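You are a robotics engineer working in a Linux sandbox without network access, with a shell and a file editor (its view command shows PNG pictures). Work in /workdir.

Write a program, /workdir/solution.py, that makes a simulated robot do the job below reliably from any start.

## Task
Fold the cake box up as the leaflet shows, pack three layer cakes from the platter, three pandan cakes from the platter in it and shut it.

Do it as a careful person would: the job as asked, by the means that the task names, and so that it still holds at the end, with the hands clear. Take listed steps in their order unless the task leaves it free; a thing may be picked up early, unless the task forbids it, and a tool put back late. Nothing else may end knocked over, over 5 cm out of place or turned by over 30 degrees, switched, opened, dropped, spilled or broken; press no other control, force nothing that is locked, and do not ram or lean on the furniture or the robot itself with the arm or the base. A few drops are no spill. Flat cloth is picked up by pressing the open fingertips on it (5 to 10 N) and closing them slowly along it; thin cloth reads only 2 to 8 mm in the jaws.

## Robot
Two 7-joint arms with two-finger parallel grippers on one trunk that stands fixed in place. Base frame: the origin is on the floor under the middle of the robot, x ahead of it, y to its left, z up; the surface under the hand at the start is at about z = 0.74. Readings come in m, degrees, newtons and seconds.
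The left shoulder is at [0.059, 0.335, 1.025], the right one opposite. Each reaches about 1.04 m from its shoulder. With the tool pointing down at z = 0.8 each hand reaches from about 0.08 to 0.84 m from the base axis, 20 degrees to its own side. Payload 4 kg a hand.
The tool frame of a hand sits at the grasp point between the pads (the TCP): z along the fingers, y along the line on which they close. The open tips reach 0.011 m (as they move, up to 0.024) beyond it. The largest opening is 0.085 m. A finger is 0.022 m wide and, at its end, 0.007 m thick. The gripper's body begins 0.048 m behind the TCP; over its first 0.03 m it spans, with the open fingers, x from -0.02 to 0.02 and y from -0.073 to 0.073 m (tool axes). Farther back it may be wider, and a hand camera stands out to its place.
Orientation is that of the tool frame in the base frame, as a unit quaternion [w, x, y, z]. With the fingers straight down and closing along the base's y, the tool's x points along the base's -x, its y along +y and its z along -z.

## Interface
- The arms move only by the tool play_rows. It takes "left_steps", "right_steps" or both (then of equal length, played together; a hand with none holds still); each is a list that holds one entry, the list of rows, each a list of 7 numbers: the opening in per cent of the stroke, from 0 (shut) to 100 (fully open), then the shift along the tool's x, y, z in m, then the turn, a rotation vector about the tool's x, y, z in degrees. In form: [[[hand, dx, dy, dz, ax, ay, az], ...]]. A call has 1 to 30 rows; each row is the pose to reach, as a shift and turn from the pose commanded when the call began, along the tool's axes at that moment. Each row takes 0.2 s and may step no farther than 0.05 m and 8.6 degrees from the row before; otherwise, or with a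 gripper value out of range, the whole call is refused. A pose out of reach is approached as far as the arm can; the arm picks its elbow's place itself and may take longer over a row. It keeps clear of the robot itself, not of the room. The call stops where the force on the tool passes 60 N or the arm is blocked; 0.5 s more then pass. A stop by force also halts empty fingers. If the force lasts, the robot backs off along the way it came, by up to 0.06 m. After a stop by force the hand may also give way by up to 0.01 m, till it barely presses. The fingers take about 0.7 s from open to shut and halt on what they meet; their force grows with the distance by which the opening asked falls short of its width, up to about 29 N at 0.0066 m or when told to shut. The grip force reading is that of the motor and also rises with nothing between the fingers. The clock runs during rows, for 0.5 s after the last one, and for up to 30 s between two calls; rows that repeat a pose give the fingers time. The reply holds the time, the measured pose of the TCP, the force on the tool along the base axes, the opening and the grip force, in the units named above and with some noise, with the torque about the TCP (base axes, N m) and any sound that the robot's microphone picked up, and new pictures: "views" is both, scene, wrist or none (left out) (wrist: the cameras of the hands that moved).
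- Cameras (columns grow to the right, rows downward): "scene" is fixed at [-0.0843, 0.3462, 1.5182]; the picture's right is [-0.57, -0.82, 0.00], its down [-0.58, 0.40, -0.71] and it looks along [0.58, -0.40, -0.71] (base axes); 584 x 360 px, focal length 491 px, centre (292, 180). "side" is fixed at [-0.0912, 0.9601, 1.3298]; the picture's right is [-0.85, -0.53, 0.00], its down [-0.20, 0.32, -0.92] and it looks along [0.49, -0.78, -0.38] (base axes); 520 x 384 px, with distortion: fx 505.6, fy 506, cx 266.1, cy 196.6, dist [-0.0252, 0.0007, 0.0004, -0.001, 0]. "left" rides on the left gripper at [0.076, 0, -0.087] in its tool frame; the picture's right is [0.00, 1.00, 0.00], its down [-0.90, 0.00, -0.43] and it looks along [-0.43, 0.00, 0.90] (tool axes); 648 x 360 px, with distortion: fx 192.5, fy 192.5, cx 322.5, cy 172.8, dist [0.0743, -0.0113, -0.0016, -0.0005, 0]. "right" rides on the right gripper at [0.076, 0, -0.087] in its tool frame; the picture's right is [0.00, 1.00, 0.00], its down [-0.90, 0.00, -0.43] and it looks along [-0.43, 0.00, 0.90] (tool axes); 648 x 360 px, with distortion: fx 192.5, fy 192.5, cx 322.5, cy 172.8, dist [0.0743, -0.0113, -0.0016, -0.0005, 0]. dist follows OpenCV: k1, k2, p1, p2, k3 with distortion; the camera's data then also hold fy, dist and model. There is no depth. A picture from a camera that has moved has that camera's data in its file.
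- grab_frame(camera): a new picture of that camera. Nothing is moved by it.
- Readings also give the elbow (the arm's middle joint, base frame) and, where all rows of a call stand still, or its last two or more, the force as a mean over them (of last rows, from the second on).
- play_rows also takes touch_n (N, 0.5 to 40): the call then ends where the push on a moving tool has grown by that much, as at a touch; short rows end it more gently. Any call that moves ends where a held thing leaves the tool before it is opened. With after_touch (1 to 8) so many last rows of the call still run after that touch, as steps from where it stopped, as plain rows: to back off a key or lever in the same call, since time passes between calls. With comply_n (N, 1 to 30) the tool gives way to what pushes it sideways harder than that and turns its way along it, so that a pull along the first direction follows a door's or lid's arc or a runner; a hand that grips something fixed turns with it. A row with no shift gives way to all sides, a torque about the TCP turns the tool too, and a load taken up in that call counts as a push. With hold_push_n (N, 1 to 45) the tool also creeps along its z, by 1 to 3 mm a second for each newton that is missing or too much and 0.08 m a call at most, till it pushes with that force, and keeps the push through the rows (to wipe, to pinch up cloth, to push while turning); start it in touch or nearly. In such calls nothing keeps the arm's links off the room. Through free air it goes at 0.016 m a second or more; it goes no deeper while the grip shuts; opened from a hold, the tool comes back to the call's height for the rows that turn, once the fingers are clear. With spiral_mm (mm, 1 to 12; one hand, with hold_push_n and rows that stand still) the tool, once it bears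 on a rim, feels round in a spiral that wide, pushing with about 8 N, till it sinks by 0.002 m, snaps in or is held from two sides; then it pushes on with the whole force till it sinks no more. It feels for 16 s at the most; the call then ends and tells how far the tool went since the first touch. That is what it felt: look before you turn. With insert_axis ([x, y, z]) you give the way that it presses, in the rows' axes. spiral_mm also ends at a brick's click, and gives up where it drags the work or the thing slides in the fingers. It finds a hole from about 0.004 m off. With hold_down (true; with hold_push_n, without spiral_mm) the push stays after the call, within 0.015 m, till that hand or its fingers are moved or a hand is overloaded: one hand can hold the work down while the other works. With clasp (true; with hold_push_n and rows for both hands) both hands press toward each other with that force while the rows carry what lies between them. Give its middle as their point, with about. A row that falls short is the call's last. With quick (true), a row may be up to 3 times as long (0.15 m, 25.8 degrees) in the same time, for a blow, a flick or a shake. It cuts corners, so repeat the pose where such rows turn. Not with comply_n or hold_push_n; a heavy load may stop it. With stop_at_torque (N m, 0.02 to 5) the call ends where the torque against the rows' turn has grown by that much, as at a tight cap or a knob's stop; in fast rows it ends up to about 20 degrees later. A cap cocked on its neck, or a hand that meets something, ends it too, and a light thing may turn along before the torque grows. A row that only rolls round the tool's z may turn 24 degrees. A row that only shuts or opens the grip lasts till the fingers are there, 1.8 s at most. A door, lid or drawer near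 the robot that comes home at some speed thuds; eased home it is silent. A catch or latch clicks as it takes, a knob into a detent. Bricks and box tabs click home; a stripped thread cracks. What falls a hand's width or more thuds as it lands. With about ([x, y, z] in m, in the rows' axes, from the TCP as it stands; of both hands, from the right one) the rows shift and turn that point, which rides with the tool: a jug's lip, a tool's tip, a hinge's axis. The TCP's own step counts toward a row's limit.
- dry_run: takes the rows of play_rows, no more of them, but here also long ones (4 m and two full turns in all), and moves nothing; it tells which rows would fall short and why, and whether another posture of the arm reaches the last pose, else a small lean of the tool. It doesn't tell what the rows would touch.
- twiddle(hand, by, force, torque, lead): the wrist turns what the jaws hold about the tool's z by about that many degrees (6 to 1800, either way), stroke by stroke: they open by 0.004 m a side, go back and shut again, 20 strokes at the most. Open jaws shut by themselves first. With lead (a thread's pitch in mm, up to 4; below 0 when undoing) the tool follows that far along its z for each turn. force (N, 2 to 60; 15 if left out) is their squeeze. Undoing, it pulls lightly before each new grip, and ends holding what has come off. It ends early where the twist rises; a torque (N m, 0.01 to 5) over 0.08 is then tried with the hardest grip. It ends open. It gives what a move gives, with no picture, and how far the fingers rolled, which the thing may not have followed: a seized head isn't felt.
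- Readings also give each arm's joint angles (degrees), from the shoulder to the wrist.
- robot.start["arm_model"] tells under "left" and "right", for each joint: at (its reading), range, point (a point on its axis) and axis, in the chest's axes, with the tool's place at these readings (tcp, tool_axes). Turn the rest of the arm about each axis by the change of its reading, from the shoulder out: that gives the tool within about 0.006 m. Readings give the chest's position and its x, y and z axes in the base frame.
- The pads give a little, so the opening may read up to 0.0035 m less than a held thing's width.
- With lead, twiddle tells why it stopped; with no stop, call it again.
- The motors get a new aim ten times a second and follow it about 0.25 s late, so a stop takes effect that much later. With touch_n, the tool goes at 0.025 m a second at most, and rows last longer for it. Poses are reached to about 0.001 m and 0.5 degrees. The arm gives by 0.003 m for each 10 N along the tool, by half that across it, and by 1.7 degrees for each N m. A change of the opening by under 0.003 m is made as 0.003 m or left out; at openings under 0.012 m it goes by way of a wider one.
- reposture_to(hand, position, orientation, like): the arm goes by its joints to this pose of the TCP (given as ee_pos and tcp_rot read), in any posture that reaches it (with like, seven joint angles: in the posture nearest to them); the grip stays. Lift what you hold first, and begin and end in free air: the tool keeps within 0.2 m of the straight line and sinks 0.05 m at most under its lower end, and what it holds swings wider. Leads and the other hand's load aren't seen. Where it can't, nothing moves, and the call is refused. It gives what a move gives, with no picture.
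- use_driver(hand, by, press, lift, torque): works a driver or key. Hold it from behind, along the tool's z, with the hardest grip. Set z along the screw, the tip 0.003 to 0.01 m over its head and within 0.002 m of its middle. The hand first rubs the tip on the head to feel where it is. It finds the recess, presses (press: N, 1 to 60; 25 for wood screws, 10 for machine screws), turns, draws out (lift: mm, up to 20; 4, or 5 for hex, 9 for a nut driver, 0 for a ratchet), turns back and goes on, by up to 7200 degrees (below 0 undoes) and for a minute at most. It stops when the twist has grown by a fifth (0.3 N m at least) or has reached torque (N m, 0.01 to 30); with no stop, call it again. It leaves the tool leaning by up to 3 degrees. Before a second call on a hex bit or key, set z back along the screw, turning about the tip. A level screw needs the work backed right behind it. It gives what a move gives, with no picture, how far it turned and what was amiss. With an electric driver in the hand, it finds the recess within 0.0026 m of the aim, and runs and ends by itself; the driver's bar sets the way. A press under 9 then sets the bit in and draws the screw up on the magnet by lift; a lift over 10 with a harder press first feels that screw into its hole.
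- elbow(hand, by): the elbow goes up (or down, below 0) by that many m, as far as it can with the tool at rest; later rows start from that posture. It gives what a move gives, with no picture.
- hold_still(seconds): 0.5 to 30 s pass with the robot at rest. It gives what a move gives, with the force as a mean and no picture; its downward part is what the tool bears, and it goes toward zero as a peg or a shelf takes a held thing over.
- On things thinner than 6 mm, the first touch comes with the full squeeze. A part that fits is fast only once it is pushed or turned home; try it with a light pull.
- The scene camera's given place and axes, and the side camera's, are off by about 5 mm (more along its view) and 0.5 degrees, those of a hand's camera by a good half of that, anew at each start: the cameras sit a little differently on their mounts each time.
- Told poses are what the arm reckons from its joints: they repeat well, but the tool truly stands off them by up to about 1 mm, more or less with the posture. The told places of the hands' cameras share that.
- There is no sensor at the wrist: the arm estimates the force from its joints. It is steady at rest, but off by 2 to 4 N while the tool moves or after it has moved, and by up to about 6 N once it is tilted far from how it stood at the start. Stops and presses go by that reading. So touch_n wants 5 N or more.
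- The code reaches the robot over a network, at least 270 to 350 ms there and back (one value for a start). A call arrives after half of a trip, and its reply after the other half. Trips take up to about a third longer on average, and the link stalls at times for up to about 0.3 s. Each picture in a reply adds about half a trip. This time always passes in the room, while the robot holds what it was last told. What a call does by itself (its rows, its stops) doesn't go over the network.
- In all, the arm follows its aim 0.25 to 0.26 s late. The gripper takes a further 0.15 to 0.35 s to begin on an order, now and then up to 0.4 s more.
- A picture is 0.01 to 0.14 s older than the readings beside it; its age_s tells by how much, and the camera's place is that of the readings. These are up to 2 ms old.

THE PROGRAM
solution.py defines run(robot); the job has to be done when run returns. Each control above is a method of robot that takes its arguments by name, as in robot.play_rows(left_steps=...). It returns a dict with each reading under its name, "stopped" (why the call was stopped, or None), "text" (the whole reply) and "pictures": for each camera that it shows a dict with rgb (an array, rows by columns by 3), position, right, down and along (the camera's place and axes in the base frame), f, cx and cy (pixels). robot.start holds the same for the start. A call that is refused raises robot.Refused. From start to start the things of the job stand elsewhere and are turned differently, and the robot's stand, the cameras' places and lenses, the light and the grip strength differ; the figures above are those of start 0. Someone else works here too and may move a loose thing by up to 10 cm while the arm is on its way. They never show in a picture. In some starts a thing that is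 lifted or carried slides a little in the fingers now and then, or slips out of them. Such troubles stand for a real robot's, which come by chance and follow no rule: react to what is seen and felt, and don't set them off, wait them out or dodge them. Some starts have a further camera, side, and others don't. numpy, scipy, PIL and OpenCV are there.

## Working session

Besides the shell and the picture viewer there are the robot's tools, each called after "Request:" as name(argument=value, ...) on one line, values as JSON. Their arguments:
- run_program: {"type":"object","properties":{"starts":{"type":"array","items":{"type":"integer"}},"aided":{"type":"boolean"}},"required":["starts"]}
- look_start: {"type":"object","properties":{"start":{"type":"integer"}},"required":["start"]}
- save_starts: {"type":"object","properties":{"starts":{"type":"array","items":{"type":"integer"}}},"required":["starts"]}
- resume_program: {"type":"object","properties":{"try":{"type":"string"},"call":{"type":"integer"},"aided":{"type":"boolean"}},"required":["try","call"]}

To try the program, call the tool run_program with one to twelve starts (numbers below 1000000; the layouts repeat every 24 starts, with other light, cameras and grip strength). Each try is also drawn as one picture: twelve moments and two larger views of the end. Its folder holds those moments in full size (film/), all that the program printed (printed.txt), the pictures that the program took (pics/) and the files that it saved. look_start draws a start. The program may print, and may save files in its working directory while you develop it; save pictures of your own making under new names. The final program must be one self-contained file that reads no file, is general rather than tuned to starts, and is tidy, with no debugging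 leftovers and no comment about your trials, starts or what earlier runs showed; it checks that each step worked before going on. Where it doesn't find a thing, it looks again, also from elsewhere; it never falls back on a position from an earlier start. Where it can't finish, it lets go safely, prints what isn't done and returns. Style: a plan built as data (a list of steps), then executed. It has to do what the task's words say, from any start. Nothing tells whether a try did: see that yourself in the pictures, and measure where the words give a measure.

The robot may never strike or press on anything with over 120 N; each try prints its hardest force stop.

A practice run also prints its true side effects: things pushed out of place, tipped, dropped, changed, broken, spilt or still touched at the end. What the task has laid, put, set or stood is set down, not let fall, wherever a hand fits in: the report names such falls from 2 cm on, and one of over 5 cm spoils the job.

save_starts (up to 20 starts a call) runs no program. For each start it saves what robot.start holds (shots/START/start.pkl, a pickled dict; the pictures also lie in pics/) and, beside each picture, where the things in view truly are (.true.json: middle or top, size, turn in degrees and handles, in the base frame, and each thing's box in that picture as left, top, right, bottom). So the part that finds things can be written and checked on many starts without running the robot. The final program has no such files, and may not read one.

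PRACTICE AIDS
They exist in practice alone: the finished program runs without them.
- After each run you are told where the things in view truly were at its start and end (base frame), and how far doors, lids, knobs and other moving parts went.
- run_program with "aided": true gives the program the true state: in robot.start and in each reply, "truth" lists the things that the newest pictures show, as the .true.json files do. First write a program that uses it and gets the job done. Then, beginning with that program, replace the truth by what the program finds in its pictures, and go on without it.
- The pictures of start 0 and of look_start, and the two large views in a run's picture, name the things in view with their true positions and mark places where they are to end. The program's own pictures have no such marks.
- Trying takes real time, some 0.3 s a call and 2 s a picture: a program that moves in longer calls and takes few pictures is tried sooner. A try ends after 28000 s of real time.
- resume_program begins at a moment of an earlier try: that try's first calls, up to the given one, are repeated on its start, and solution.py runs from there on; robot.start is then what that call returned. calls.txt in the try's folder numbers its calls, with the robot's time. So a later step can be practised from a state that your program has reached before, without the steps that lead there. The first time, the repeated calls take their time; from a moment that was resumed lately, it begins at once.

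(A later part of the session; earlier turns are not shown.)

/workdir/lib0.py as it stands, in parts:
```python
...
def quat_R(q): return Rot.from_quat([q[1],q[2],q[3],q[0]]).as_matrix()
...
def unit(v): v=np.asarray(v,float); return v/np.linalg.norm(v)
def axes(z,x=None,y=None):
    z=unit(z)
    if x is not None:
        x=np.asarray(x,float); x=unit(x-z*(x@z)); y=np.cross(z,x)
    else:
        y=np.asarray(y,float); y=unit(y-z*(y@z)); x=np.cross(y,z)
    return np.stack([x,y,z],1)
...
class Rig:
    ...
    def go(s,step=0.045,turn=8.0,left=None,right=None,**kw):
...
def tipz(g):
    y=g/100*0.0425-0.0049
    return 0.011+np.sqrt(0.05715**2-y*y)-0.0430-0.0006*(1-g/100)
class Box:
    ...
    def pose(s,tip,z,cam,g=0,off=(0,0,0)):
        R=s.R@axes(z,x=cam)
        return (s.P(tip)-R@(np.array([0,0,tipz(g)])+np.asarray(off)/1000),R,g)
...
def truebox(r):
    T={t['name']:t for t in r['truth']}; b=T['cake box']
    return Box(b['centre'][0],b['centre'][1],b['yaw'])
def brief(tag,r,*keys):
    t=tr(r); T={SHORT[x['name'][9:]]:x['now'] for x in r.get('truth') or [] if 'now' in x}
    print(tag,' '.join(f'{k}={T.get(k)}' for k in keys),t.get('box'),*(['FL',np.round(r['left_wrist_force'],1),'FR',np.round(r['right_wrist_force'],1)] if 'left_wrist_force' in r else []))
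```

```bash
cd /workdir; ls; cat lib0.py; cat e1.py; ls runs; head -c 5000 runs/018_start0/printed.txt
```

```text
e1.py
geo.py
lib0.py
pics
rect.py
runs
shots
solution.py
start0
v
import numpy as np, cv2, json, pickle, time
from scipy.spatial.transform import Rotation as Rot, Slerp
np.set_printoptions(precision=4,suppress=True,linewidth=200)

def quat_R(q): return Rot.from_quat([q[1],q[2],q[3],q[0]]).as_matrix()
def R_quat(R):
    q=Rot.from_matrix(R).as_quat(); return [float(q[3]),float(q[0]),float(q[1]),float(q[2])]
def unit(v): v=np.asarray(v,float); return v/np.linalg.norm(v)
def axes(z,x=None,y=None):
    z=unit(z)
    if x is not None:
        x=np.asarray(x,float); x=unit(x-z*(x@z)); y=np.cross(z,x)
    else:
        y=np.asarray(y,float); y=unit(y-z*(y@z)); x=np.cross(y,z)
    return np.stack([x,y,z],1)
def rot(axis,deg): return Rot.from_rotvec(unit(axis)*np.radians(deg)).as_matrix()

class Rig:
    def __init__(s,robot):
        s.r=robot; s.last=robot.start; s.p={}; s.R={}; s.g={}
        for h in('left','right'):
            s.sync(h); s.g[h]=float(np.clip(s.last[h+'_width']/0.085*100,0,100))
    def sync(s,h):
        s.p[h]=np.array(s.last[h+'_ee_pos'],float); s.R[h]=quat_R(s.last[h+'_tcp_rot'])
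    def dense(s,h,way,step=0.045,turn=8.0):
        out=[]; p,R,g=s.p[h],s.R[h],s.g[h]
        for w in way:
            p2=p if w[0] is None else np.asarray(w[0],float); R2=R if w[1] is None else w[1]
            g2=g if len(w)<3 or w[2] is None else w[2]
            rv=Rot.from_matrix(R.T@R2).as_rotvec()
            n=max(1,int(np.ceil(max(np.linalg.norm(p2-p)/step,np.degrees(np.linalg.norm(rv))/turn)-1e-9)))
            for i in range(1,n+1):
                out.append((p+(p2-p)*i/n,R@Rot.from_rotvec(rv*i/n).as_matrix(),g2))
            p,R,g=p2,R2,g2
        return out
    def rows(s,h,poses):
        return [[float(g)]+[float(v) for v in s.R[h].T@(p-s.p[h])]+[float(v) for v in np.degrees(Rot.from_matrix(s.R[h].T@R).as_rotvec())] for p,R,g in poses]
    def go(s,step=0.045,turn=8.0,left=None,right=None,**kw):
        P={h:s.dense(h,w,step,turn) for h,w in(('left',left),('right',right)) if w}
        n=max(len(v) for v in P.values())
        for h in P: P[h]+= [P[h][-1]]*(n-len(P[h]))
        i=0
        while i<n:
            k=min(30,n-i)
            while max(np.degrees(Rot.from_matrix(s.R[h].T@q[1]).magnitude()) for h in P for q in P[h][i:i+k])>150: k-=1
            a=dict(kw)
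            if i+k<n: a.pop('views',None)
            s.last=s.r.play_rows(**{h+'_steps':[s.rows(h,P[h][i:i+k])] for h in P},**a)
            for h in P: s.p[h],s.R[h],s.g[h]=P[h][i+k-1]
            pickle.dump(dict(cmd={h:(s.p[h],s.R[h]) for h in s.p},r={k:v for k,v in s.last.items() if k!='pictures'}),open('log.pkl','ab'))
            if s.last['stopped']:
                print('STOP',s.last['stopped'])
                for h in P: s.sync(h)
                break
            i+=k
        for h in P:
            e=np.array(s.last[h+'_ee_pos'])-s.p[h]
            ea=np.degrees(Rot.from_matrix(s.R[h].T@quat_R(s.last[h+'_tcp_rot'])).magnitude())
            if np.linalg.norm(e)>0.035 or ea>4: print('OFF',h,e,ea)
        return s.last
    def snap(s,cam,name):
        r=s.r.grab_frame(camera=cam); p=r['pictures'][cam]
        cv2.imwrite(name+'.png',p['rgb'][:,:,::-1]); pickle.dump(p,open(name+'.pkl','wb'))
        return r
CAMP=np.array([0.076,0,-0.087]); CAMA=np.array([-0.432,0,0.902])
def cam_pose(pos,look,up):
    """tool pose that puts the camera at pos looking along look, picture up along up"""
    a=unit(look); d=-np.asarray(up,float); d=unit(d-a*(d@a)); r=np.cross(d,a)
    C=np.stack([r,d,a],1)
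    Ct=np.stack([[0,1,0],[-0.902,0,-0.432],CAMA],1)
    R=C@Ct.T; u,_,v=np.linalg.svd(R); R=u@v
    return np.asarray(pos)-R@CAMP,R

def tipz(g):
    y=g/100*0.0425-0.0049
    return 0.011+np.sqrt(0.05715**2-y*y)-0.0430-0.0006*(1-g/100)
class Box:
    def __init__(s,x,y,yaw,z=0.74):
        s.o=np.array([x,y,z]); s.R=rot([0,0,1],yaw); s.yaw=yaw
    def P(s,v): return s.o+s.R@(np.asarray(v,float)/1000)
    def inv(s,p): return (np.asarray(p)-s.o)@s.R*1000
    def pose(s,tip,z,cam,g=0,off=(0,0,0)):
        R=s.R@axes(z,x=cam)
        return (s.P(tip)-R@(np.array([0,0,tipz(g)])+np.asarray(off)/1000),R,g)
def lean(dirxy,deg):
    """tool z for a hand whose body leans toward dirxy"""
    d=unit([dirxy[0],dirxy[1],0]); a=np.radians(deg)
    return -d*np.sin(a)+np.array([0,0,-np.cos(a)])
SHORT={'front wall':'FW','right front ear':'RFE','left front ear':'LFE','wall top':'TOP','right side':'RS','left side':'LS','inner wall':'IW','back wall':'BW','left back ear':'LBE','right back ear':'RBE','lid':'LID','left lid wing':'LW','right lid wing':'RW','lid flap':'FL'}
def tr(r):
    o={}
    for t in r.get('truth') or []:
        n=t['name']
        if n=='cake box': o['box']=(*t['centre'],t['yaw'],t['tilt'])
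        elif 'now' in t: o[SHORT[n[9:]]]=round(t['now'])
    return o
def show(tag,r):
    print(tag,'t%.0f'%r['clock'] if 'clock' in r else '',' '.join(f'{k}={v}' for k,v in sorted(tr(r).items())),*(['FL',np.round(r['left_wrist_force'],1),'FR',np.round(r['right_wrist_force'],1)] if 'left_wrist_force' in r else []))
def truebox(r):
    T={t['name']:t for t in r['truth']}; b=T['cake box']
    return Box(b['centre'][0],b['centre'][1],b['yaw'])
def brief(tag,r,*keys):
    t=tr(r); T={SHORT[x['name'][9:]]:x['now'] for x in r.get('truth') or [] if 'now' in x}
    print(tag,' '.join(f'{k}={T.get(k)}' for k in keys),t.get('box'),*(['FL',np.round(r['left_wrist_force'],1),'FR',np.round(r['right_wrist_force'],1)] if 'left_wrist_force' in r else []))
def run(robot):
    g=Rig(robot)
    B=Box(0.507,-0.184,-158.7)
    zl=lean([0,1],25)
    V=lambda y,z: B.pose([0,y,z],[0,0,-1],[1,0,0],g=0,off=(0,-7,0))
    print(V(0,0)[1][:,1]@B.R)
    H=lambda y,z: B.pose([0,y,z],zl,[1,0,0])
    g.go(right=[H(-80,80)],left=[V(-190,100)])
    r=g.go(right=[H(-80,20)],left=[V(-188,10)])
    r=g.go(right=[H(-80,-5)],left=[V(-184,0)],step=0.004)
    r=g.go(right=[H(-80,-15)],left=[V(-184,0)],step=0.004,views='both'); K=('FW','TOP','IW'); brief('hold',r,*K)
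    tip=lambda r: B.inv(np.array(r["left_ee_pos"]))-[0,-7,tipz(0)*1000]
    d=26
    r=g.go(right=[H(-80-d/2,-15)],left=[V(-178+d/2+2,-0.5)],step=0.002); brief(f'd{d} {tip(r)}',r,*K)
    A=lambda t,d: V(-126-52*np.cos(np.radians(t))+d,52*np.sin(np.radians(t)))
    r=g.go(left=[A(t,15) for t in (6,10,14,18)],step=0.001); brief(f'18 {tip(r)}',r,*K)
    r=g.go(left=[A(t,15) for t in (24,30)],step=0.001); brief(f'30 {tip(r)}',r,*K)
    r=g.go(left=[A(t,15-(t-30)/3) for t in (35,40,45)],right=[H(-83,-15)],step=0.002); brief(f'45 {tip(r)}',r,*K)
    C=lambda t,rad=42: V(-125-rad*np.cos(np.radians(t))-1.5*np.sin(np.radians(t)),max(1.5+rad*np.sin(np.radians(t))-1.5*np.cos(np.radians(t)),0))
    for th in (60,75,90,105,120):
        r=g.go(left=[C(th)],step=0.006); brief(f'th{th} {tip(r)}',r,*K)
    r=g.go(right=[H(-80,12),H(-20,12),H(-20,-8)],step=0.01); brief(f'moved',r,*K)
    for th in (135,150,165):
        r=g.go(left=[C(th,38)],step=0.006); brief(f'th{th} {tip(r)}',r,*K)
    for z in (8,2,-5):
        r=g.go(left=[V(-88,z)],step=0.006); brief(f'z{z} {tip(r)}',r,*K)
    back=lambda: g.go(left=[C(b,38) for b in np.arange(165,59,-15)]+[V(-170,30)],step=0.006)
    r=back(); brief('rel',r,*K)
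    r=g.go(left=[C(b,38) for b in np.arange(60,166,15)]+[V(-88,-5)],step=0.006); brief('again',r,*K)
    r=robot.hold_still(seconds=25); brief('wait',r,*K)
    r=back(); brief('rel',r,*K)
    g.snap('scene','s'); g.snap('left','l')
003_start0
004_start0
005_start0
006_start0
007_start0
008_start0
009_start0
010_start0
011_start0
012_start0
013_start0
014_start0
015_start0
016_start0
017_start0
018_start0
[ 0. -1.  0.]
hold FW=0.0 TOP=0.0 IW=0.0 (0.507, -0.184, 0.742, -159.0, 0) FL [1.5 2.  0.5] FR [-8.1 -6.5 39.4]
d26 [   0.1169 -163.381     2.6604] FW=0.1 TOP=-0.0 IW=0.0 (0.508, -0.181, 0.742, -159.0, 0) FL [0.  5.1 5.4] FR [ -1.8 -19.1  40.2]
18 [  -0.0204 -160.4295   16.0604] FW=0.1 TOP=-0.0 IW=0.0 (0.508, -0.177, 0.742, -159.0, 0) FL [ 1.   0.7 -1.9] FR [  0.1 -13.6  37.7]
30 [   0.1236 -155.6557   26.8604] FW=0.1 TOP=-0.0 IW=0.0 (0.508, -0.177, 0.742, -159.0, 0) FL [-1.4  4.7 -0.9] FR [  0.4 -13.3  37.2]
45 [   0.4158 -152.979    37.4604] FW=0.1 TOP=-0.0 IW=0.0 (0.508, -0.176, 0.742, -159.0, 0) FL [ 1.1  1.4 -1.9] FR [-2.8  1.2 35.4]
th60 [  -0.004  -147.4488   37.8604] FW=0.1 TOP=-0.0 IW=0.0 (0.508, -0.176, 0.742, -159.0, 0) FL [ 1.7  1.9 -0.8] FR [-3.   1.  35.8]
th75 [  -0.4285 -141.38     41.1604] FW=0.1 TOP=-0.0 IW=0.0 (0.508, -0.176, 0.742, -159.0, 0) FL [-1.4  7.6 -1.1] FR [-1.7 -0.9 34.8]
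th90 [  -1.1325 -135.2023   42.7604] FW=0.1 TOP=-0.0 IW=0.0 (0.509, -0.178, 0.742, -159.0, 0) FL [-6.  16.4  1.8] FR [ 0.3 -4.3 33.3]
th105 [  -1.9596 -127.6886   42.8604] FW=0.1 TOP=-0.0 IW=0.0 (0.511, -0.182, 0.742, -159.0, 0) FL [-9.7 24.9  7.9] FR [  2.6 -10.3  31.2]
th120 [  -2.8184 -120.8065   42.6604] FW=0.1 TOP=-0.0 IW=0.0 (0.513, -0.185, 0.742, -159.0, 0) FL [-13.7  33.5  13.3] FR [  6.2 -16.9  28.6]
moved FW=0.1 TOP=-0.0 IW=0.0 (0.514, -0.196, 0.741, -160.0, 0) FL [1.  1.8 1.7] FR [-5.4 -3.4 23.7]
th135 [  0.1262 -98.6636  29.8604] FW=0.1 TOP=-0.0 IW=0.0 (0.514, -0.196, 0.741, -160.0, 0) FL [0.2 2.2 0.8] FR [-5.5 -3.5 24.1]
th150 [  0.1359 -93.4081  21.7604] FW=0.1 TOP=-0.0 IW=0.0 (0.514, -0.196, 0.741, -160.0, 0) FL [ 1.3  2.3 -0.3] FR [-5.2 -3.5 24.1]
th165 [ -0.3882 -88.6959  20.0604] FW=0.1 TOP=-0.0 IW=0.0 (0.514, -0.196, 0.741, -160.0, 0) FL [-4.2  9.4  9.5] FR [-4.8 -4.4 22.3]
z8 [  0.4457 -88.4843   6.6604] FW=0.1 TOP=-0.0 IW=0.0 (0.514, -0.196, 0.741, -160.0, 0) FL [ 1.6  1.8 -1. ] FR [-5.9 -4.3 23.4]
z2 [ -0.5177 -88.7527   2.8604] FW=-0.0 TOP=0.0 IW=0.0 (0.514, -0.196, 0.741, -160.0, 0) FL [1.3 3.1 0.8] FR [-5.7 -4.3 23.8]
z-5 [ -0.5177 -88.7527   2.5604] FW=-0.0 TOP=0.0 IW=0.0 (0.514, -0.196, 0.741, -160.0, 0) FL [-2.5  7.6 11.2] FR [-5.4 -4.1 23.1]
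rel FW=0.0 TOP=0.1 IW=0.0 (0.514, -0.196, 0.741, -160.0, 0) FL [ 1.8  0.9 -0.2] FR [-5.6 -3.7 24. ]
again FW=-0.0 TOP=0.6 IW=0.0 (0.514, -0.196, 0.741, -160.0, 0) FL [-4.8  5.9 15.7] FR [-4.4 -3.9 23. ]
wait FW=-0.0 TOP=0.6 IW=0.0 (0.515, -0.196, 0.741, -160.0, 0) FL [-4.4  7.9 12.4] FR [-2.4 -5.5 22.4]
rel FW=-0.0 TOP=0.6 IW=0.0 (0.515, -0.196, 0.741, -160.0, 0) FL [2.3 0.1 0.3] FR [-3.8 -3.3 24. ]
```

View /workdir/start0/pics/000_scene.png

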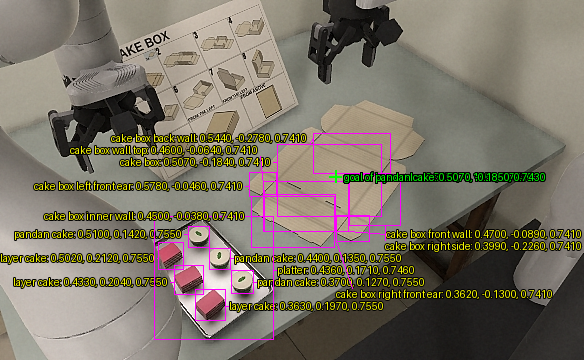

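```bash
cd /workdir; ls v; cat geo.py rect.py; cat shots/0/pics/000_scene.true.json | head -150; ls runs/015_start0 runs/018_start0
```

```text
a.png
m0.png
m1.png
import json,pickle,numpy as np,collections
np.set_printoptions(precision=4,suppress=True,linewidth=200)
A=collections.defaultdict(lambda:collections.defaultdict(list))
for s in range(24):
    T={}
    for c in ['scene','side','left','right']:
        d=json.load(open(f'shots/{s}/pics/000_{c}.true.json'))
        for t in d['things']: T[t['name']]=t
    b=T['cake box']; a=np.radians(b['yaw'])
    # refine yaw
    R=np.array([[np.cos(a),-np.sin(a),0],[np.sin(a),np.cos(a),0],[0,0,1]])
    c=np.array(b['centre']); c[2]=0.74
    for n,t in T.items():
        if 'pivot' in t:
            A[n]['pivot'].append((np.array(t['pivot'])-c)@R)
            A[n]['centre'].append((np.array(t['centre'])-c)@R)
            A[n]['axis'].append(np.array(t['axis'])@R)
            A[n]['so'].append(t['shut_open'])
            if 'handles' in t: A[n]['h'].append((np.array(t['handles'][0])-c)@R)
    if 'cake box leaflet' in T: print(s,T['cake box leaflet'])
    if 'green napkin' in T: print(s,T['green napkin'])
for n in A:
    print(n,len(A[n]['pivot']))
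    for k in A[n]: print('   ',k,np.mean(A[n][k],0))
import pickle,cv2,numpy as np,sys
def unit(v): v=np.asarray(v,float); return v/np.linalg.norm(v)
def proj(p,X):
    d=X-p['position']; x=d@p['right'];y=d@p['down'];z=d@p['along']
    x=x/z;y=y/z
    if 'dist' in p:
        k1,k2,p1,p2,k3=p['dist']; r2=x*x+y*y; k=1+k1*r2+k2*r2*r2+k3*r2**3
        x,y=x*k+2*p1*x*y+p2*(r2+2*x*x),y*k+p1*(r2+2*y*y)+2*p2*x*y
    return np.stack([p['f']*x+p['cx'],p.get('fy',p['f'])*y+p['cy']],-1)
{"time_s": 0.0, "things": [{"name": "cake box", "centre": [0.507, -0.184, 0.741], "size": [0.183, 0.153, 0.003], "yaw": -159.0, "tilt": 0, "foot_top_z": [0.74, 0.743], "box": [277, 144, 381, 216]}, {"name": "layer cake", "centre": [0.502, 0.212, 0.755], "size": [0.042, 0.03, 0.022], "yaw": -82.0, "tilt": 0, "foot_top_z": [0.744, 0.766], "box": [158, 242, 183, 269]}, {"name": "cake box inside", "top": [0.507, -0.185, 0.743], "size": [0.156, 0.116], "yaw": -159.0}, {"name": "layer cake", "centre": [0.363, 0.197, 0.755], "size": [0.042, 0.03, 0.022], "yaw": -80.0, "tilt": 0, "foot_top_z": [0.744, 0.766], "box": [195, 289, 225, 320]}, {"name": "layer cake", "centre": [0.433, 0.204, 0.755], "size": [0.042, 0.03, 0.022], "yaw": -89.0, "tilt": 0, "foot_top_z": [0.744, 0.766], "box": [174, 265, 203, 294]}, {"name": "pandan cake", "centre": [0.37, 0.127, 0.755], "size": [0.04, 0.039, 0.021], "yaw": -84.0, "tilt": 0, "foot_top_z": [0.744, 0.765], "box": [231, 270, 253, 293]}, {"name": "pandan cake", "centre": [0.51, 0.142, 0.755], "size": [0.04, 0.039, 0.021], "yaw": 16.0, "tilt": 0, "foot_top_z": [0.744, 0.765], "box": [188, 226, 209, 247]}, {"name": "pandan cake", "centre": [0.44, 0.135, 0.755], "size": [0.04, 0.039, 0.021], "yaw": -34.0, "tilt": 0, "foot_top_z": [0.744, 0.765], "box": [209, 248, 230, 269]},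 {"name": "platter", "centre": [0.436, 0.171, 0.746], "size": [0.15, 0.24, 0.012], "yaw": -84.0, "tilt": 0, "foot_top_z": [0.74, 0.752], "box": [154, 216, 273, 339]}, {"name": "cake box front wall", "centre": [0.47, -0.089, 0.741], "moves": "turns", "axis": [0.93, 0.36, 0.0], "pivot": [0.479, -0.112, 0.741], "now": -0.0, "shut_open": [90.0, 0.0], "box": [263, 181, 348, 231]}, {"name": "cake box right front ear", "centre": [0.362, -0.13, 0.741], "handles": [[0.357, -0.108, 0.741]], "moves": "turns", "axis": [0.93, 0.36, 0.0], "pivot": [0.372, -0.158, 0.741], "now": -0.0, "shut_open": [90.0, 0.0], "box": [336, 215, 369, 241]}, {"name": "cake box wall top", "centre": [0.46, -0.064, 0.741], "moves": "turns", "axis": [0.93, 0.36, 0.0], "pivot": [0.461, -0.067, 0.741], "now": -0.0, "shut_open": [90.0, 0.0], "box": [264, 194, 335, 231]}, {"name": "cake box right side", "centre": [0.399, -0.226, 0.741], "moves": "turns", "axis": [-0.36, 0.93, 0.0], "pivot": [0.422, -0.217, 0.741], "now": 0.0, "shut_open": [90.0, 0.0], "box": [349, 174, 400, 225]}, {"name": "cake box inner wall", "centre": [0.45, -0.038, 0.741], "handles": [[0.444, -0.023, 0.741]], "moves": "turns", "axis": [0.93, 0.36, 0.0], "pivot": [0.459, -0.06, 0.741], "now": 0.0, "shut_open": [90.0, 0.0], "box": [251, 196, 334, 247]}, {"name": "cake box left front ear", "centre": [0.578, -0.046, 0.741], "handles": [[0.56, -0.029, 0.741]], "moves": "turns", "axis": [0.93, 0.36, 0.0], "pivot": [0.589, -0.073, 0.741], "now": -0.0, "shut_open": [90.0, 0.0], "box": [249, 172, 276, 196]}, {"name": "cake box back wall", "centre": [0.544, -0.278, 0.741], "moves": "turns", "axis": [-0.93, -0.36, 0.0], "pivot": [0.535, -0.255, 0.741], "now": -0.0, "shut_open": [90.0, 0.0], "box": [313, 133, 390, 173]}]}runs/015_start0:
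calls.txt
film
film.png
pics
printed.txt
solution.py

runs/018_start0:
calls.txt
film
film.png
l.pkl
l.png
log.pkl
pics
printed.txt
s.pkl
s.png
solution.py
```

```bash
cd /workdir; python3 -c "
import pickle,numpy as np,cv2,json
for s in range(24):
    T={}
    for c in ['scene','side','left','right']:
        d=json.load(open(f'shots/{s}/pics/000_{c}.true.json'))
        for t in d['things']: T[t['name']]=t
    b=T['cake box']; p=T['platter']; l=T.get('cake box leaflet',{}); n=T.get('green napkin',{})
    st=pickle.load(open(f'shots/{s}/start.pkl','rb'))
    print(s,b['centre'][:2],b['yaw'],'pl',p['centre'][:2],p['yaw'],'leaf',l.get('centre'),l.get('yaw'),'nap',n.get('centre'),'chest',np.round(st['chest position'],3) if 'chest position' in st else '', np.round(st['pictures']['scene']['position'],2))
print(st.keys()); print(st['arm_model'])
print(set(k for k in T))
"; ls runs/*/ | grep -i -E "leaf|png" | sort | uniq -c
```

```text
0 [0.507, -0.184] -159.0 pl [0.436, 0.171] -84.0 leaf None None nap None chest [0.    0.    1.025] [-0.08  0.35  1.52]
      1 blank0.png
      1 blank1.png
      1 blank2.png
     16 film.png
      3 l.png
      2 leaf0.pkl
      2 leaf0.png
      2 leaf1.pkl
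      2 leaf1.png
      1 leaf10.pkl
      1 leaf10.png
      2 leaf2.pkl
      2 leaf2.png
      1 leaf3.pkl
      1 leaf3.png
      1 leaf4.pkl
      1 leaf4.png
      1 leaf5.pkl
      1 leaf5.png
      1 leaf6.pkl
      1 leaf6.png
      1 leaf7.pkl
      1 leaf7.png
      1 leaf8.pkl
      1 leaf8.png
      1 leaf9.pkl
      1 leaf9.png
      3 s.png
      1 s1.pngTraceback (most recent call last):
  File "<string>", line 8, in <module>
    b=T['cake box']; p=T['platter']; l=T.get('cake box leaflet',{}); n=T.get('green napkin',{})
                       ~^^^^^^^^^^^
KeyError: 'platter'
```

```bash
cd /workdir; python3 -c "
import pickle,numpy as np,cv2,json
for s in range(24):
    T={}
    for c in ['scene','side','left','right']:
        d=json.load(open(f'shots/{s}/pics/000_{c}.true.json'))
        for t in d['things']: T[t['name']]=t
    b=T['cake box']; p=T.get('platter',{'centre':[0,0],'yaw':0}); l=T.get('cake box leaflet',{}); n=T.get('green napkin',{})
    st=pickle.load(open(f'shots/{s}/start.pkl','rb'))
    print(s,b['centre'][:2],b['yaw'],'pl',p['centre'][:2],p['yaw'],'leaf',l.get('centre'),l.get('yaw'),'nap',n.get('centre'),'chest',np.round(st['chest position'],3) if 'chest position' in st else '', np.round(st['pictures']['scene']['position'],2))
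print(st.keys()); print(st['arm_model'])
print(set(k for k in T))
"; ls runs/*/leaf*.png
```

```text
0 [0.507, -0.184] -159.0 pl [0.436, 0.171] -84.0 leaf None None nap None chest [0.    0.    1.025] [-0.08  0.35  1.52]
1 [0.479, -0.254] -178.0 pl [0, 0] 0 leaf None None nap None chest [-0.     0.     1.025] [0.1  0.22 1.53]
2 [0.491, -0.181] 171.0 pl [0.458, 0.143] 94.0 leaf None None nap [0.638, 0.341, 0.755] chest [ 0.    -0.     1.025] [-0.06  0.66  1.76]
3 [0.48, -0.103] -162.0 pl [0.43, 0.255] -25.0 leaf None None nap [0.638, 0.441, 0.755] chest [ 0.    -0.     1.025] [0.32 0.65 1.58]
4 [0.507, -0.235] 159.0 pl [0.452, 0.205] 115.0 leaf None None nap None chest [-0.    -0.     1.025] [-0.14  0.28  1.44]
5 [0.444, -0.119] -146.0 pl [0, 0] 0 leaf None None nap None chest [-0.     0.     1.025] [0.08 0.73 1.42]
6 [0.389, -0.072] 174.0 pl [0, 0] 0 leaf None None nap None chest [-0.     0.     1.025] [ 0.41 -0.57  1.6 ]
7 [0.569, -0.185] -163.0 pl [0.537, 0.121] 107.0 leaf None None nap None chest [ 0.    -0.     1.025] [0.18 0.34 1.66]
8 [0.445, -0.152] 172.0 pl [0, 0] 0 leaf [0.733, -0.21, 0.873] -92.0 nap None chest [-0.     0.     1.025] [0.93 0.78 1.63]
9 [0.522, -0.209] -164.0 pl [0.517, 0.117] -115.0 leaf None None nap [0.738, 0.29, 0.755] chest [ 0.    -0.     1.025] [ 0.12 -0.67  1.57]
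10 [0.448, -0.206] -179.0 pl [0, 0] 0 leaf [0.788, -0.039, 0.873] -73.0 nap None chest [-0.     0.     1.025] [-0.11  0.26  1.47]
11 [0.47, -0.277] -154.0 pl [0, 0] 0 leaf None None nap None chest [-0.     0.     1.025] [0.15 0.22 1.67]
12 [0.488, -0.237] 161.0 pl [0, 0] 0 leaf None None nap None chest [-0.    -0.     1.025] [-0.05  0.36  1.39]
13 [0.401, -0.13] 157.0 pl [0, 0] 0 leaf None None nap None chest [-0.     0.     1.025] [0.12 0.74 1.35]
14 [0.473, -0.287] -171.0 pl [0.506, 0.079] 70.0 leaf None None nap None chest [-0.     0.     1.025] [0.82 0.5  1.42]
15 [0.528, -0.189] -171.0 pl [0.52, 0.196] -88.0 leaf None None nap None chest [0.    0.    1.025] [0.78 0.53 1.43]
16 [0.418, -0.111] -162.0 pl [0, 0] 0 leaf None None nap [0.688, 0.441, 0.755] chest [0.    0.    1.025] [0.16 0.8  1.47]
17 [0.497, -0.301] -173.0 pl [0.454, 0.045] -110.0 leaf None None nap None chest [0.    0.    1.025] [0.06 0.11 1.64]
18 [0.358, -0.169] -151.0 pl [0.43, 0.129] 160.0 leaf [0.781, -0.158, 0.873] -104.0 nap None chest [-0.    -0.     1.025] [0.36 0.67 1.37]
19 [0.504, -0.165] -170.0 pl [0, 0] 0 leaf None None nap None chest [-0.     0.     1.025] [0.84 0.82 1.73]
20 [0.443, -0.093] 161.0 pl [0.41, 0.261] 154.0 leaf None None nap [0.688, 0.44, 0.755] chest [ 0.    -0.     1.025] [0.85 0.56 1.48]
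21 [0.519, -0.319] 168.0 pl [0.591, -0.011] 113.0 leaf None None nap None chest [-0.     0.     1.025] [-0.06  0.15  1.38]
22 [0.452, -0.132] 177.0 pl [0.437, 0.247] -128.0 leaf None None nap None chest [-0.     0.     1.025] [0.18 0.62 1.45]
23 [0.531, -0.226] 166.0 pl [0, 0] 0 leaf None None nap None chest [-0.     0.     1.025] [-0.02  0.31  1.33]
dict_keys(['stopped', 'text', 'clock', 'left_ee_pos', 'left_tcp_rot', 'left_wrist_force', 'left_ft_torque', 'left_width', 'left_gripper_force', 'left_joint angles', 'left_elbow', 'right_ee_pos', 'right_tcp_rot', 'right_wrist_force', 'right_ft_torque', 'right_width', 'right_gripper_force', 'right_joint angles', 'right_elbow', 'chest position', 'chest axes', 'pictures', 'arm_model'])
{'left': {'at': [-1.08, 14.75, -31.84, 85.88, 7.73, 81.61, 149.04], 'range': [[-175.0, 175.0], [-126.0, 126.0], [-175.0, 175.0], [2.0, 145.0], [-175.0, 175.0], [-117.0, 117.0], [-175.0, 175.0]], 'point': [[0.06, 0.33, -0.1284], [0.0599, 0.3354, 0.0], [0.1133, 0.3428, 0.2034], [0.1637, 0.3383, 0.4078], [0.3372, 0.2265, 0.3781], [0.4269, 0.1723, 0.3626], [0.4267, 0.172, 0.1952]], 'axis': [[0.0, 0.0, -1.0], [-0.0189, 0.9998, 0.0], [0.2545, 0.0048, 0.9671], [0.494, 0.8591, -0.1343], [0.8475, -0.5102, -0.1462], [0.5156, 0.8568, -0.0012], [-0.0008, -0.0009, -1.0]], 'slides': [False, False, False, False, False, False, False], 'tcp': [0.4266, 0.1719, 0.0531], 'tool_axes': [[-1.0, 0.0013, 0.0008], [0.0013, 1.0, -0.0009], [-0.0008, -0.0009, -1.0]]}, 'right': {'at': [-18.96, 30.51, -51.69, 88.35, 24.64, 73.07, 143.88], 'range': [[-175.0, 175.0], [-126.0, 126.0], [-175.0, 175.0], [2.0, 145.0], [-175.0, 175.0], [-117.0, 117.0], [-175.0, 175.0]], 'point': [[0.06, -0.33, -0.1284], [0.0583, -0.3351, 0.0], [0.1572, -0.3758, 0.1813], [0.2554, -0.4054, 0.365], [0.4139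, -0.2828, 0.3072], [0.4957, -0.223, 0.2765], [0.4959, -0.2228, 0.1091]], 'axis': [[0.0, 0.0, 1.0], [0.325, 0.9457, 0.0], [-0.4801, 0.165, -0.8616], [-0.4379, 0.8059, 0.3984], [-0.7736, -0.5636, 0.2897], [-0.589, 0.8081, -0.0008], [-0.0018, -0.0003, 1.0]], 'slides': [False, False, False, False, False, False, False], 'tcp': [0.4961, -0.2227, -0.033], 'tool_axes': [[-1.0, 0.0006, -0.0018], [0.0006, 1.0, 0.0003], [0.0018, 0.0003, -1.0]]}}
{'cake box right back ear', 'cake box back wall', 'cake box left side', 'cake box right side', 'cake box', 'cake box right front ear', 'cake box front wall', 'cake box wall top', 'layer cake', 'cake box inner wall', 'cake box inside', 'pandan cake'}
runs/003_start0/leaf0.png
runs/003_start0/leaf1.png
runs/003_start0/leaf2.png
runs/004_start0/leaf0.png
runs/004_start0/leaf1.png
runs/004_start0/leaf10.png
runs/004_start0/leaf2.png
runs/004_start0/leaf3.png
runs/004_start0/leaf4.png
runs/004_start0/leaf5.png
runs/004_start0/leaf6.png
runs/004_start0/leaf7.png
runs/004_start0/leaf8.png
runs/004_start0/leaf9.png
```

```bash
cd /workdir; python3 -c "
import cv2,numpy as np
im=[cv2.imread(f'runs/004_start0/leaf{i}.png') for i in range(11)]
print([i.shape for i in im])
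im=im[:9]
m=np.vstack([np.hstack(im[i*3:i*3+3]) for i in range(3)])
cv2.imwrite('v/a.png',m)
"
```

```text
[(360, 648, 3), (360, 648, 3), (360, 648, 3), (360, 648, 3), (360, 648, 3), (360, 648, 3), (360, 648, 3), (360, 648, 3), (360, 648, 3), (360, 648, 3), (360, 648, 3)]
```

View /workdir/v/a.png

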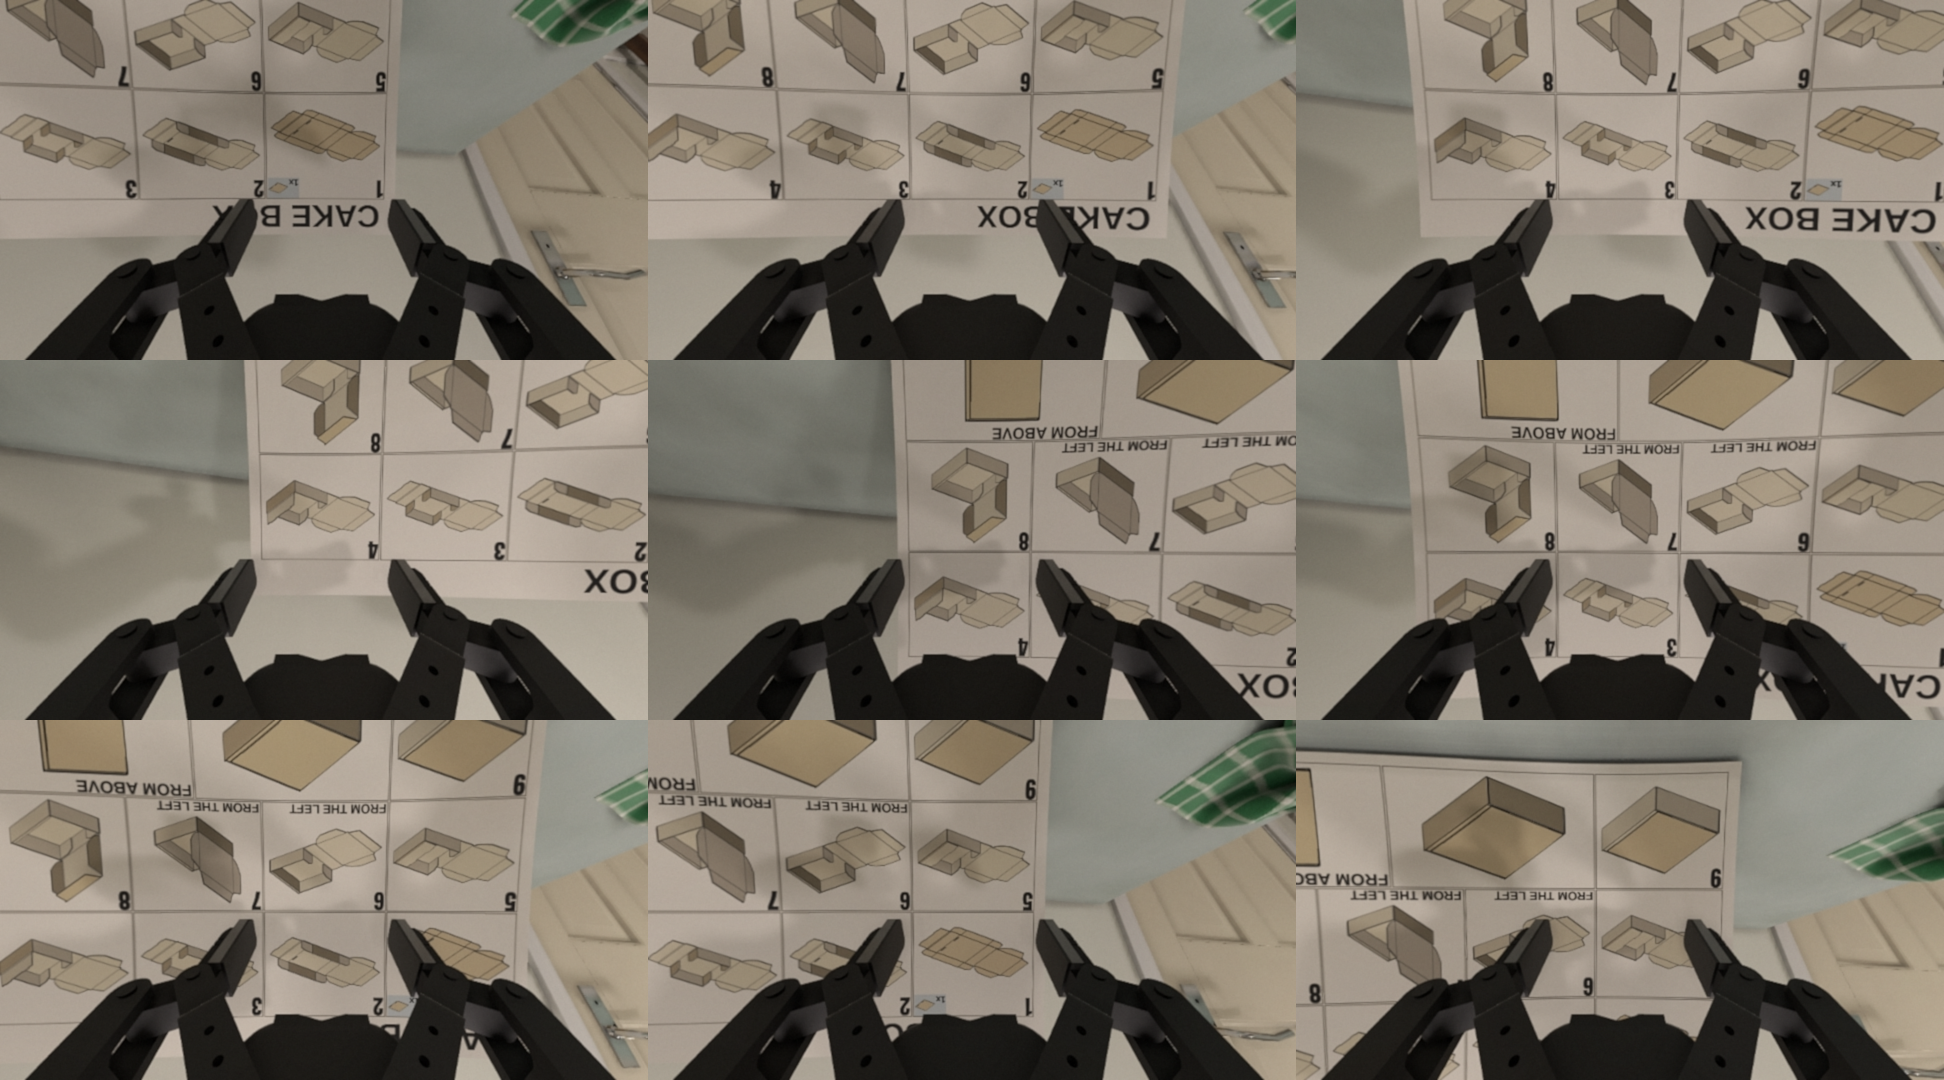

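```bash
cd /workdir; cat > kin.py <<'EOF'
import numpy as np,pickle
from scipy.spatial.transform import Rotation as Rot
class Kin:
    def __init__(s,start,h):
        m=start['arm_model'][h]; A=np.array(start['chest axes'],float).T; o=np.array(start['chest position'],float)
        s.at=np.array(m['at'],float); s.pt=o+np.array(m['point'])@A.T; s.ax=np.array(m['axis'])@A.T
        s.ax/=np.linalg.norm(s.ax,axis=1)[:,None]
        s.tcp=o+A@np.array(m['tcp']); s.R=Rot.from_matrix(A@np.array(m['tool_axes']).T).as_matrix(); s.range=np.array(m['range'])
    def fk(s,q):
        R=np.eye(3); t=np.zeros(3); P=[];W=[]
        for a,p,d in zip(s.ax,s.pt,np.radians(np.asarray(q)-s.at)):
            P.append(R@p+t); W.append(R@a)
            Q=Rot.from_rotvec(a*d).as_matrix(); t=t+R@(p-Q@p); R=R@Q
        return R@s.tcp+t,R@s.R,np.array(P),np.array(W)
    def jac(s,q):
        p,R,P,W=s.fk(q); return np.vstack([np.cross(W,p-P).T,W.T])
    def ik(s,p,R,q):
        q=np.array(q,float)
        for _ in range(60):
            p0,R0,P,W=s.fk(q); J=np.vstack([np.cross(W,p0-P).T,0.3*W.T])
            e=np.r_[p-p0,0.3*Rot.from_matrix(R@R0.T).as_rotvec()]
            if np.linalg.norm(e)<1e-4: break
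            d=np.degrees(J.T@np.linalg.solve(J@J.T+1e-4*np.eye(6),e)); d*=min(1,15/np.abs(d).max())
            q=np.clip(q+d,s.range[:,0],s.range[:,1])
        return q,np.linalg.norm(e)
def load(f):
    L=[]
    with open(f,'rb') as fh:
        while True:
            try: L.append(pickle.load(fh))
            except EOFError: return L
EOF
python3 - <<'EOF'
from kin import *
from lib0 import quat_R
np.set_printoptions(precision=4,suppress=True,linewidth=200)
st=pickle.load(open('shots/0/start.pkl','rb'))
L=load('runs/018_start0/log.pkl')
from scipy.optimize import nnls
A=[];b=[]
for h in('left','right'):
    K=Kin(st,h)
    for l in L:
        r=l['r']; q=r[h+'_joint angles']; p,R,_,_=K.fk(q)
        F=np.r_[r[h+'_wrist_force'],r[h+'_ft_torque']]
        if np.linalg.norm(F[:3])<8: continue
        e=np.r_[np.array(r[h+'_ee_pos'])-l['cmd'][h][0],Rot.from_matrix(quat_R(r[h+'_tcp_rot'])@l['cmd'][h][1].T).as_rotvec()]
        J=K.jac(q); tau=J.T@F
        w=np.array([1,1,1,.2,.2,.2])
        A.append(J*tau*w[:,None]); b.append(e*w)
        if len(b)%6==0: print(h,np.round((p-r[h+'_ee_pos'])*1000,1),np.round(e[:3]*1000,1),np.round(np.degrees(e[3:]),1),F,np.round(q))
A=np.vstack(A);b=np.concatenate(b)
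c,res=nnls(A,b); print(c,1/(c+1e-9),np.std(A@c-b)*1000,np.std(b)*1000)
G=np.array([[1,1,1,1,0,0,0],[0,0,0,0,1,1,1]]).T
c2,res=nnls(A@G,b); print(1/c2,np.std(A@G@c2-b)*1000)
EOF
```

```text
left [ 0.5 -0.4 -0.1] [ 0.3 -0.   7.8] [-0.6 -0.4 -0.2] [-4.8   5.9  15.7  -0.57 -0.07  0.09] [ 37.  56. -17.  73.  17.  53. 102.]
right [ 0.6 -0.2 -0.1] [ 2.1  4.3 18. ] [ 0.9 -0.2 -0. ] [-2.8   1.2  35.4   0.34  0.31  0.01] [-21.  64. -56.  99.  35.  42. 160.]
right [ 0.6  0.2 -0. ] [-0.1 -0.1 11.2] [0.2 0.  0.1] [-5.4  -3.4  23.7   0.28  0.   -0.03] [-29.  66. -60.  96.  38.  49. 164.]
right [1.3 0.7 0.3] [ 0.2 -0.4 11.1] [0.7 0.1 0.1] [-5.4  -4.1  23.1   0.54 -0.1   0.04] [-29.  67. -60.  96.  38.  49. 164.]
[0.0011 0.0029 0.0007 0.     0.0097 0.0035 0.0419] [8.8559e+02 3.4182e+02 1.4332e+03 1.0000e+09 1.0313e+02 2.8207e+02 2.3846e+01] 3.3459865922342518 5.862161197919453
[609.2759 457.2057] 3.941771140627092
```

```bash
cd /workdir; cat >> lib0.py <<'EOF'
def edge_pose(B,pt,n,cam,over=0,sway=0,g=0):
    """finger back pushing along n (box frame); pt = leading bottom edge's lowest point; over: lean toward n; sway: lean toward box -y"""
    n=unit([n[0],n[1],0]); s=np.array([0,-1.,0]); s=s-n*(s@n)
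    up=np.array([0,0,1.])*np.cos(np.radians(sway))+(unit(s)*np.sin(np.radians(sway)) if sway else 0)
    up=up*np.cos(np.radians(over))+n*np.sin(np.radians(over))
    R=axes(-up,y=n)
    if R[:,0]@np.asarray(cam,float)<0: R=axes(-up,y=-n)
    sy=np.sign(R[:,1]@n)
    off=np.array([0,sy*(7+g*0.425),tipz(g)*1000])
    c=np.asarray(pt,float)-R@off+np.array([0,0,11*abs(R[2,0])])
    return (B.P(c),B.R@R,g)
EOF
cat > e1.py <<'EOF'
def run(robot):
    g=Rig(robot)
    B=Box(0.507,-0.184,-158.7)
    H=lambda B,z: B.pose([0,0,z],[0,0,-1],[1,0,0],g=100)
    g.go(right=[H(B,40)],left=[((0.4,0.25,1.0),None,0)])
    g.go(right=[H(B,6)]); r=g.go(right=[H(B,-2)],step=0.004,views='both'); brief('press',r)
    B=Box(0.44,-0.14,180)
    r=g.go(right=[H(B,-2)],step=0.01,turn=3); brief('drag',r)
    r=g.go(right=[H(B,100)],views='both'); brief('up',r)
    B=truebox(r)
    def squeeze(hx,L,y,K,sw,ends):
        def W(x,z,ov=10): return dict(left=[edge_pose(B,[x,y,z],[-1,0],[0,-1,0],ov,sw)],right=[edge_pose(B,[-x,y,z],[1,0],[0,1,0],ov,0)])
        e=hx+L
        g.go(**W(e+8,110)); g.go(**W(e+8,10)); r=g.go(**W(e+8,0.3),step=0.005); brief('down',r,*K)
        for D in (8,14): r=g.go(**W(e-D,0.3),step=0.003); brief(f'D{D}',r,*K)
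        for D,z in ((16,6),(18,14),(22,22)): r=g.go(**W(e-D,z),step=0.003); brief(f'D{D} z{z}',r,*K)
        for th in ends:
            t=np.radians(th); rad=L-10
            r=g.go(**W(hx+rad*np.cos(t)+1.5*np.sin(t),1.5+rad*np.sin(t)-1.5*np.cos(t),0),step=0.005); brief(f'th{th}',r,*K)
        return W
    W=squeeze(91.5,49,10,('RS','LS','RFE','LBE'),0,(60,90,115,135,145))
    g.go(**W(80,70,0),step=0.01); r=g.go(**W(120,130,0),views='both'); brief('rel',r,'RS','LS','RFE','LBE','LFE','RBE')
    B=truebox(r)
    W=squeeze(87.3,41.2,205,('RW','LW','LID','BW'),25,(60,90,120,145,165))
    for z in (6,2,-3):
        r=g.go(**W(57,z,0),step=0.004); brief(f'z{z}',r,'RW','LW')
    g.go(**W(60,30,0),step=0.01);g.go(**W(85,55,0),step=0.01); r=g.go(**W(110,130,0),views='both'); brief('rel',r,'RW','LW')
EOF
cat lib0.py e1.py > solution.py
```

```text
(no output)
```

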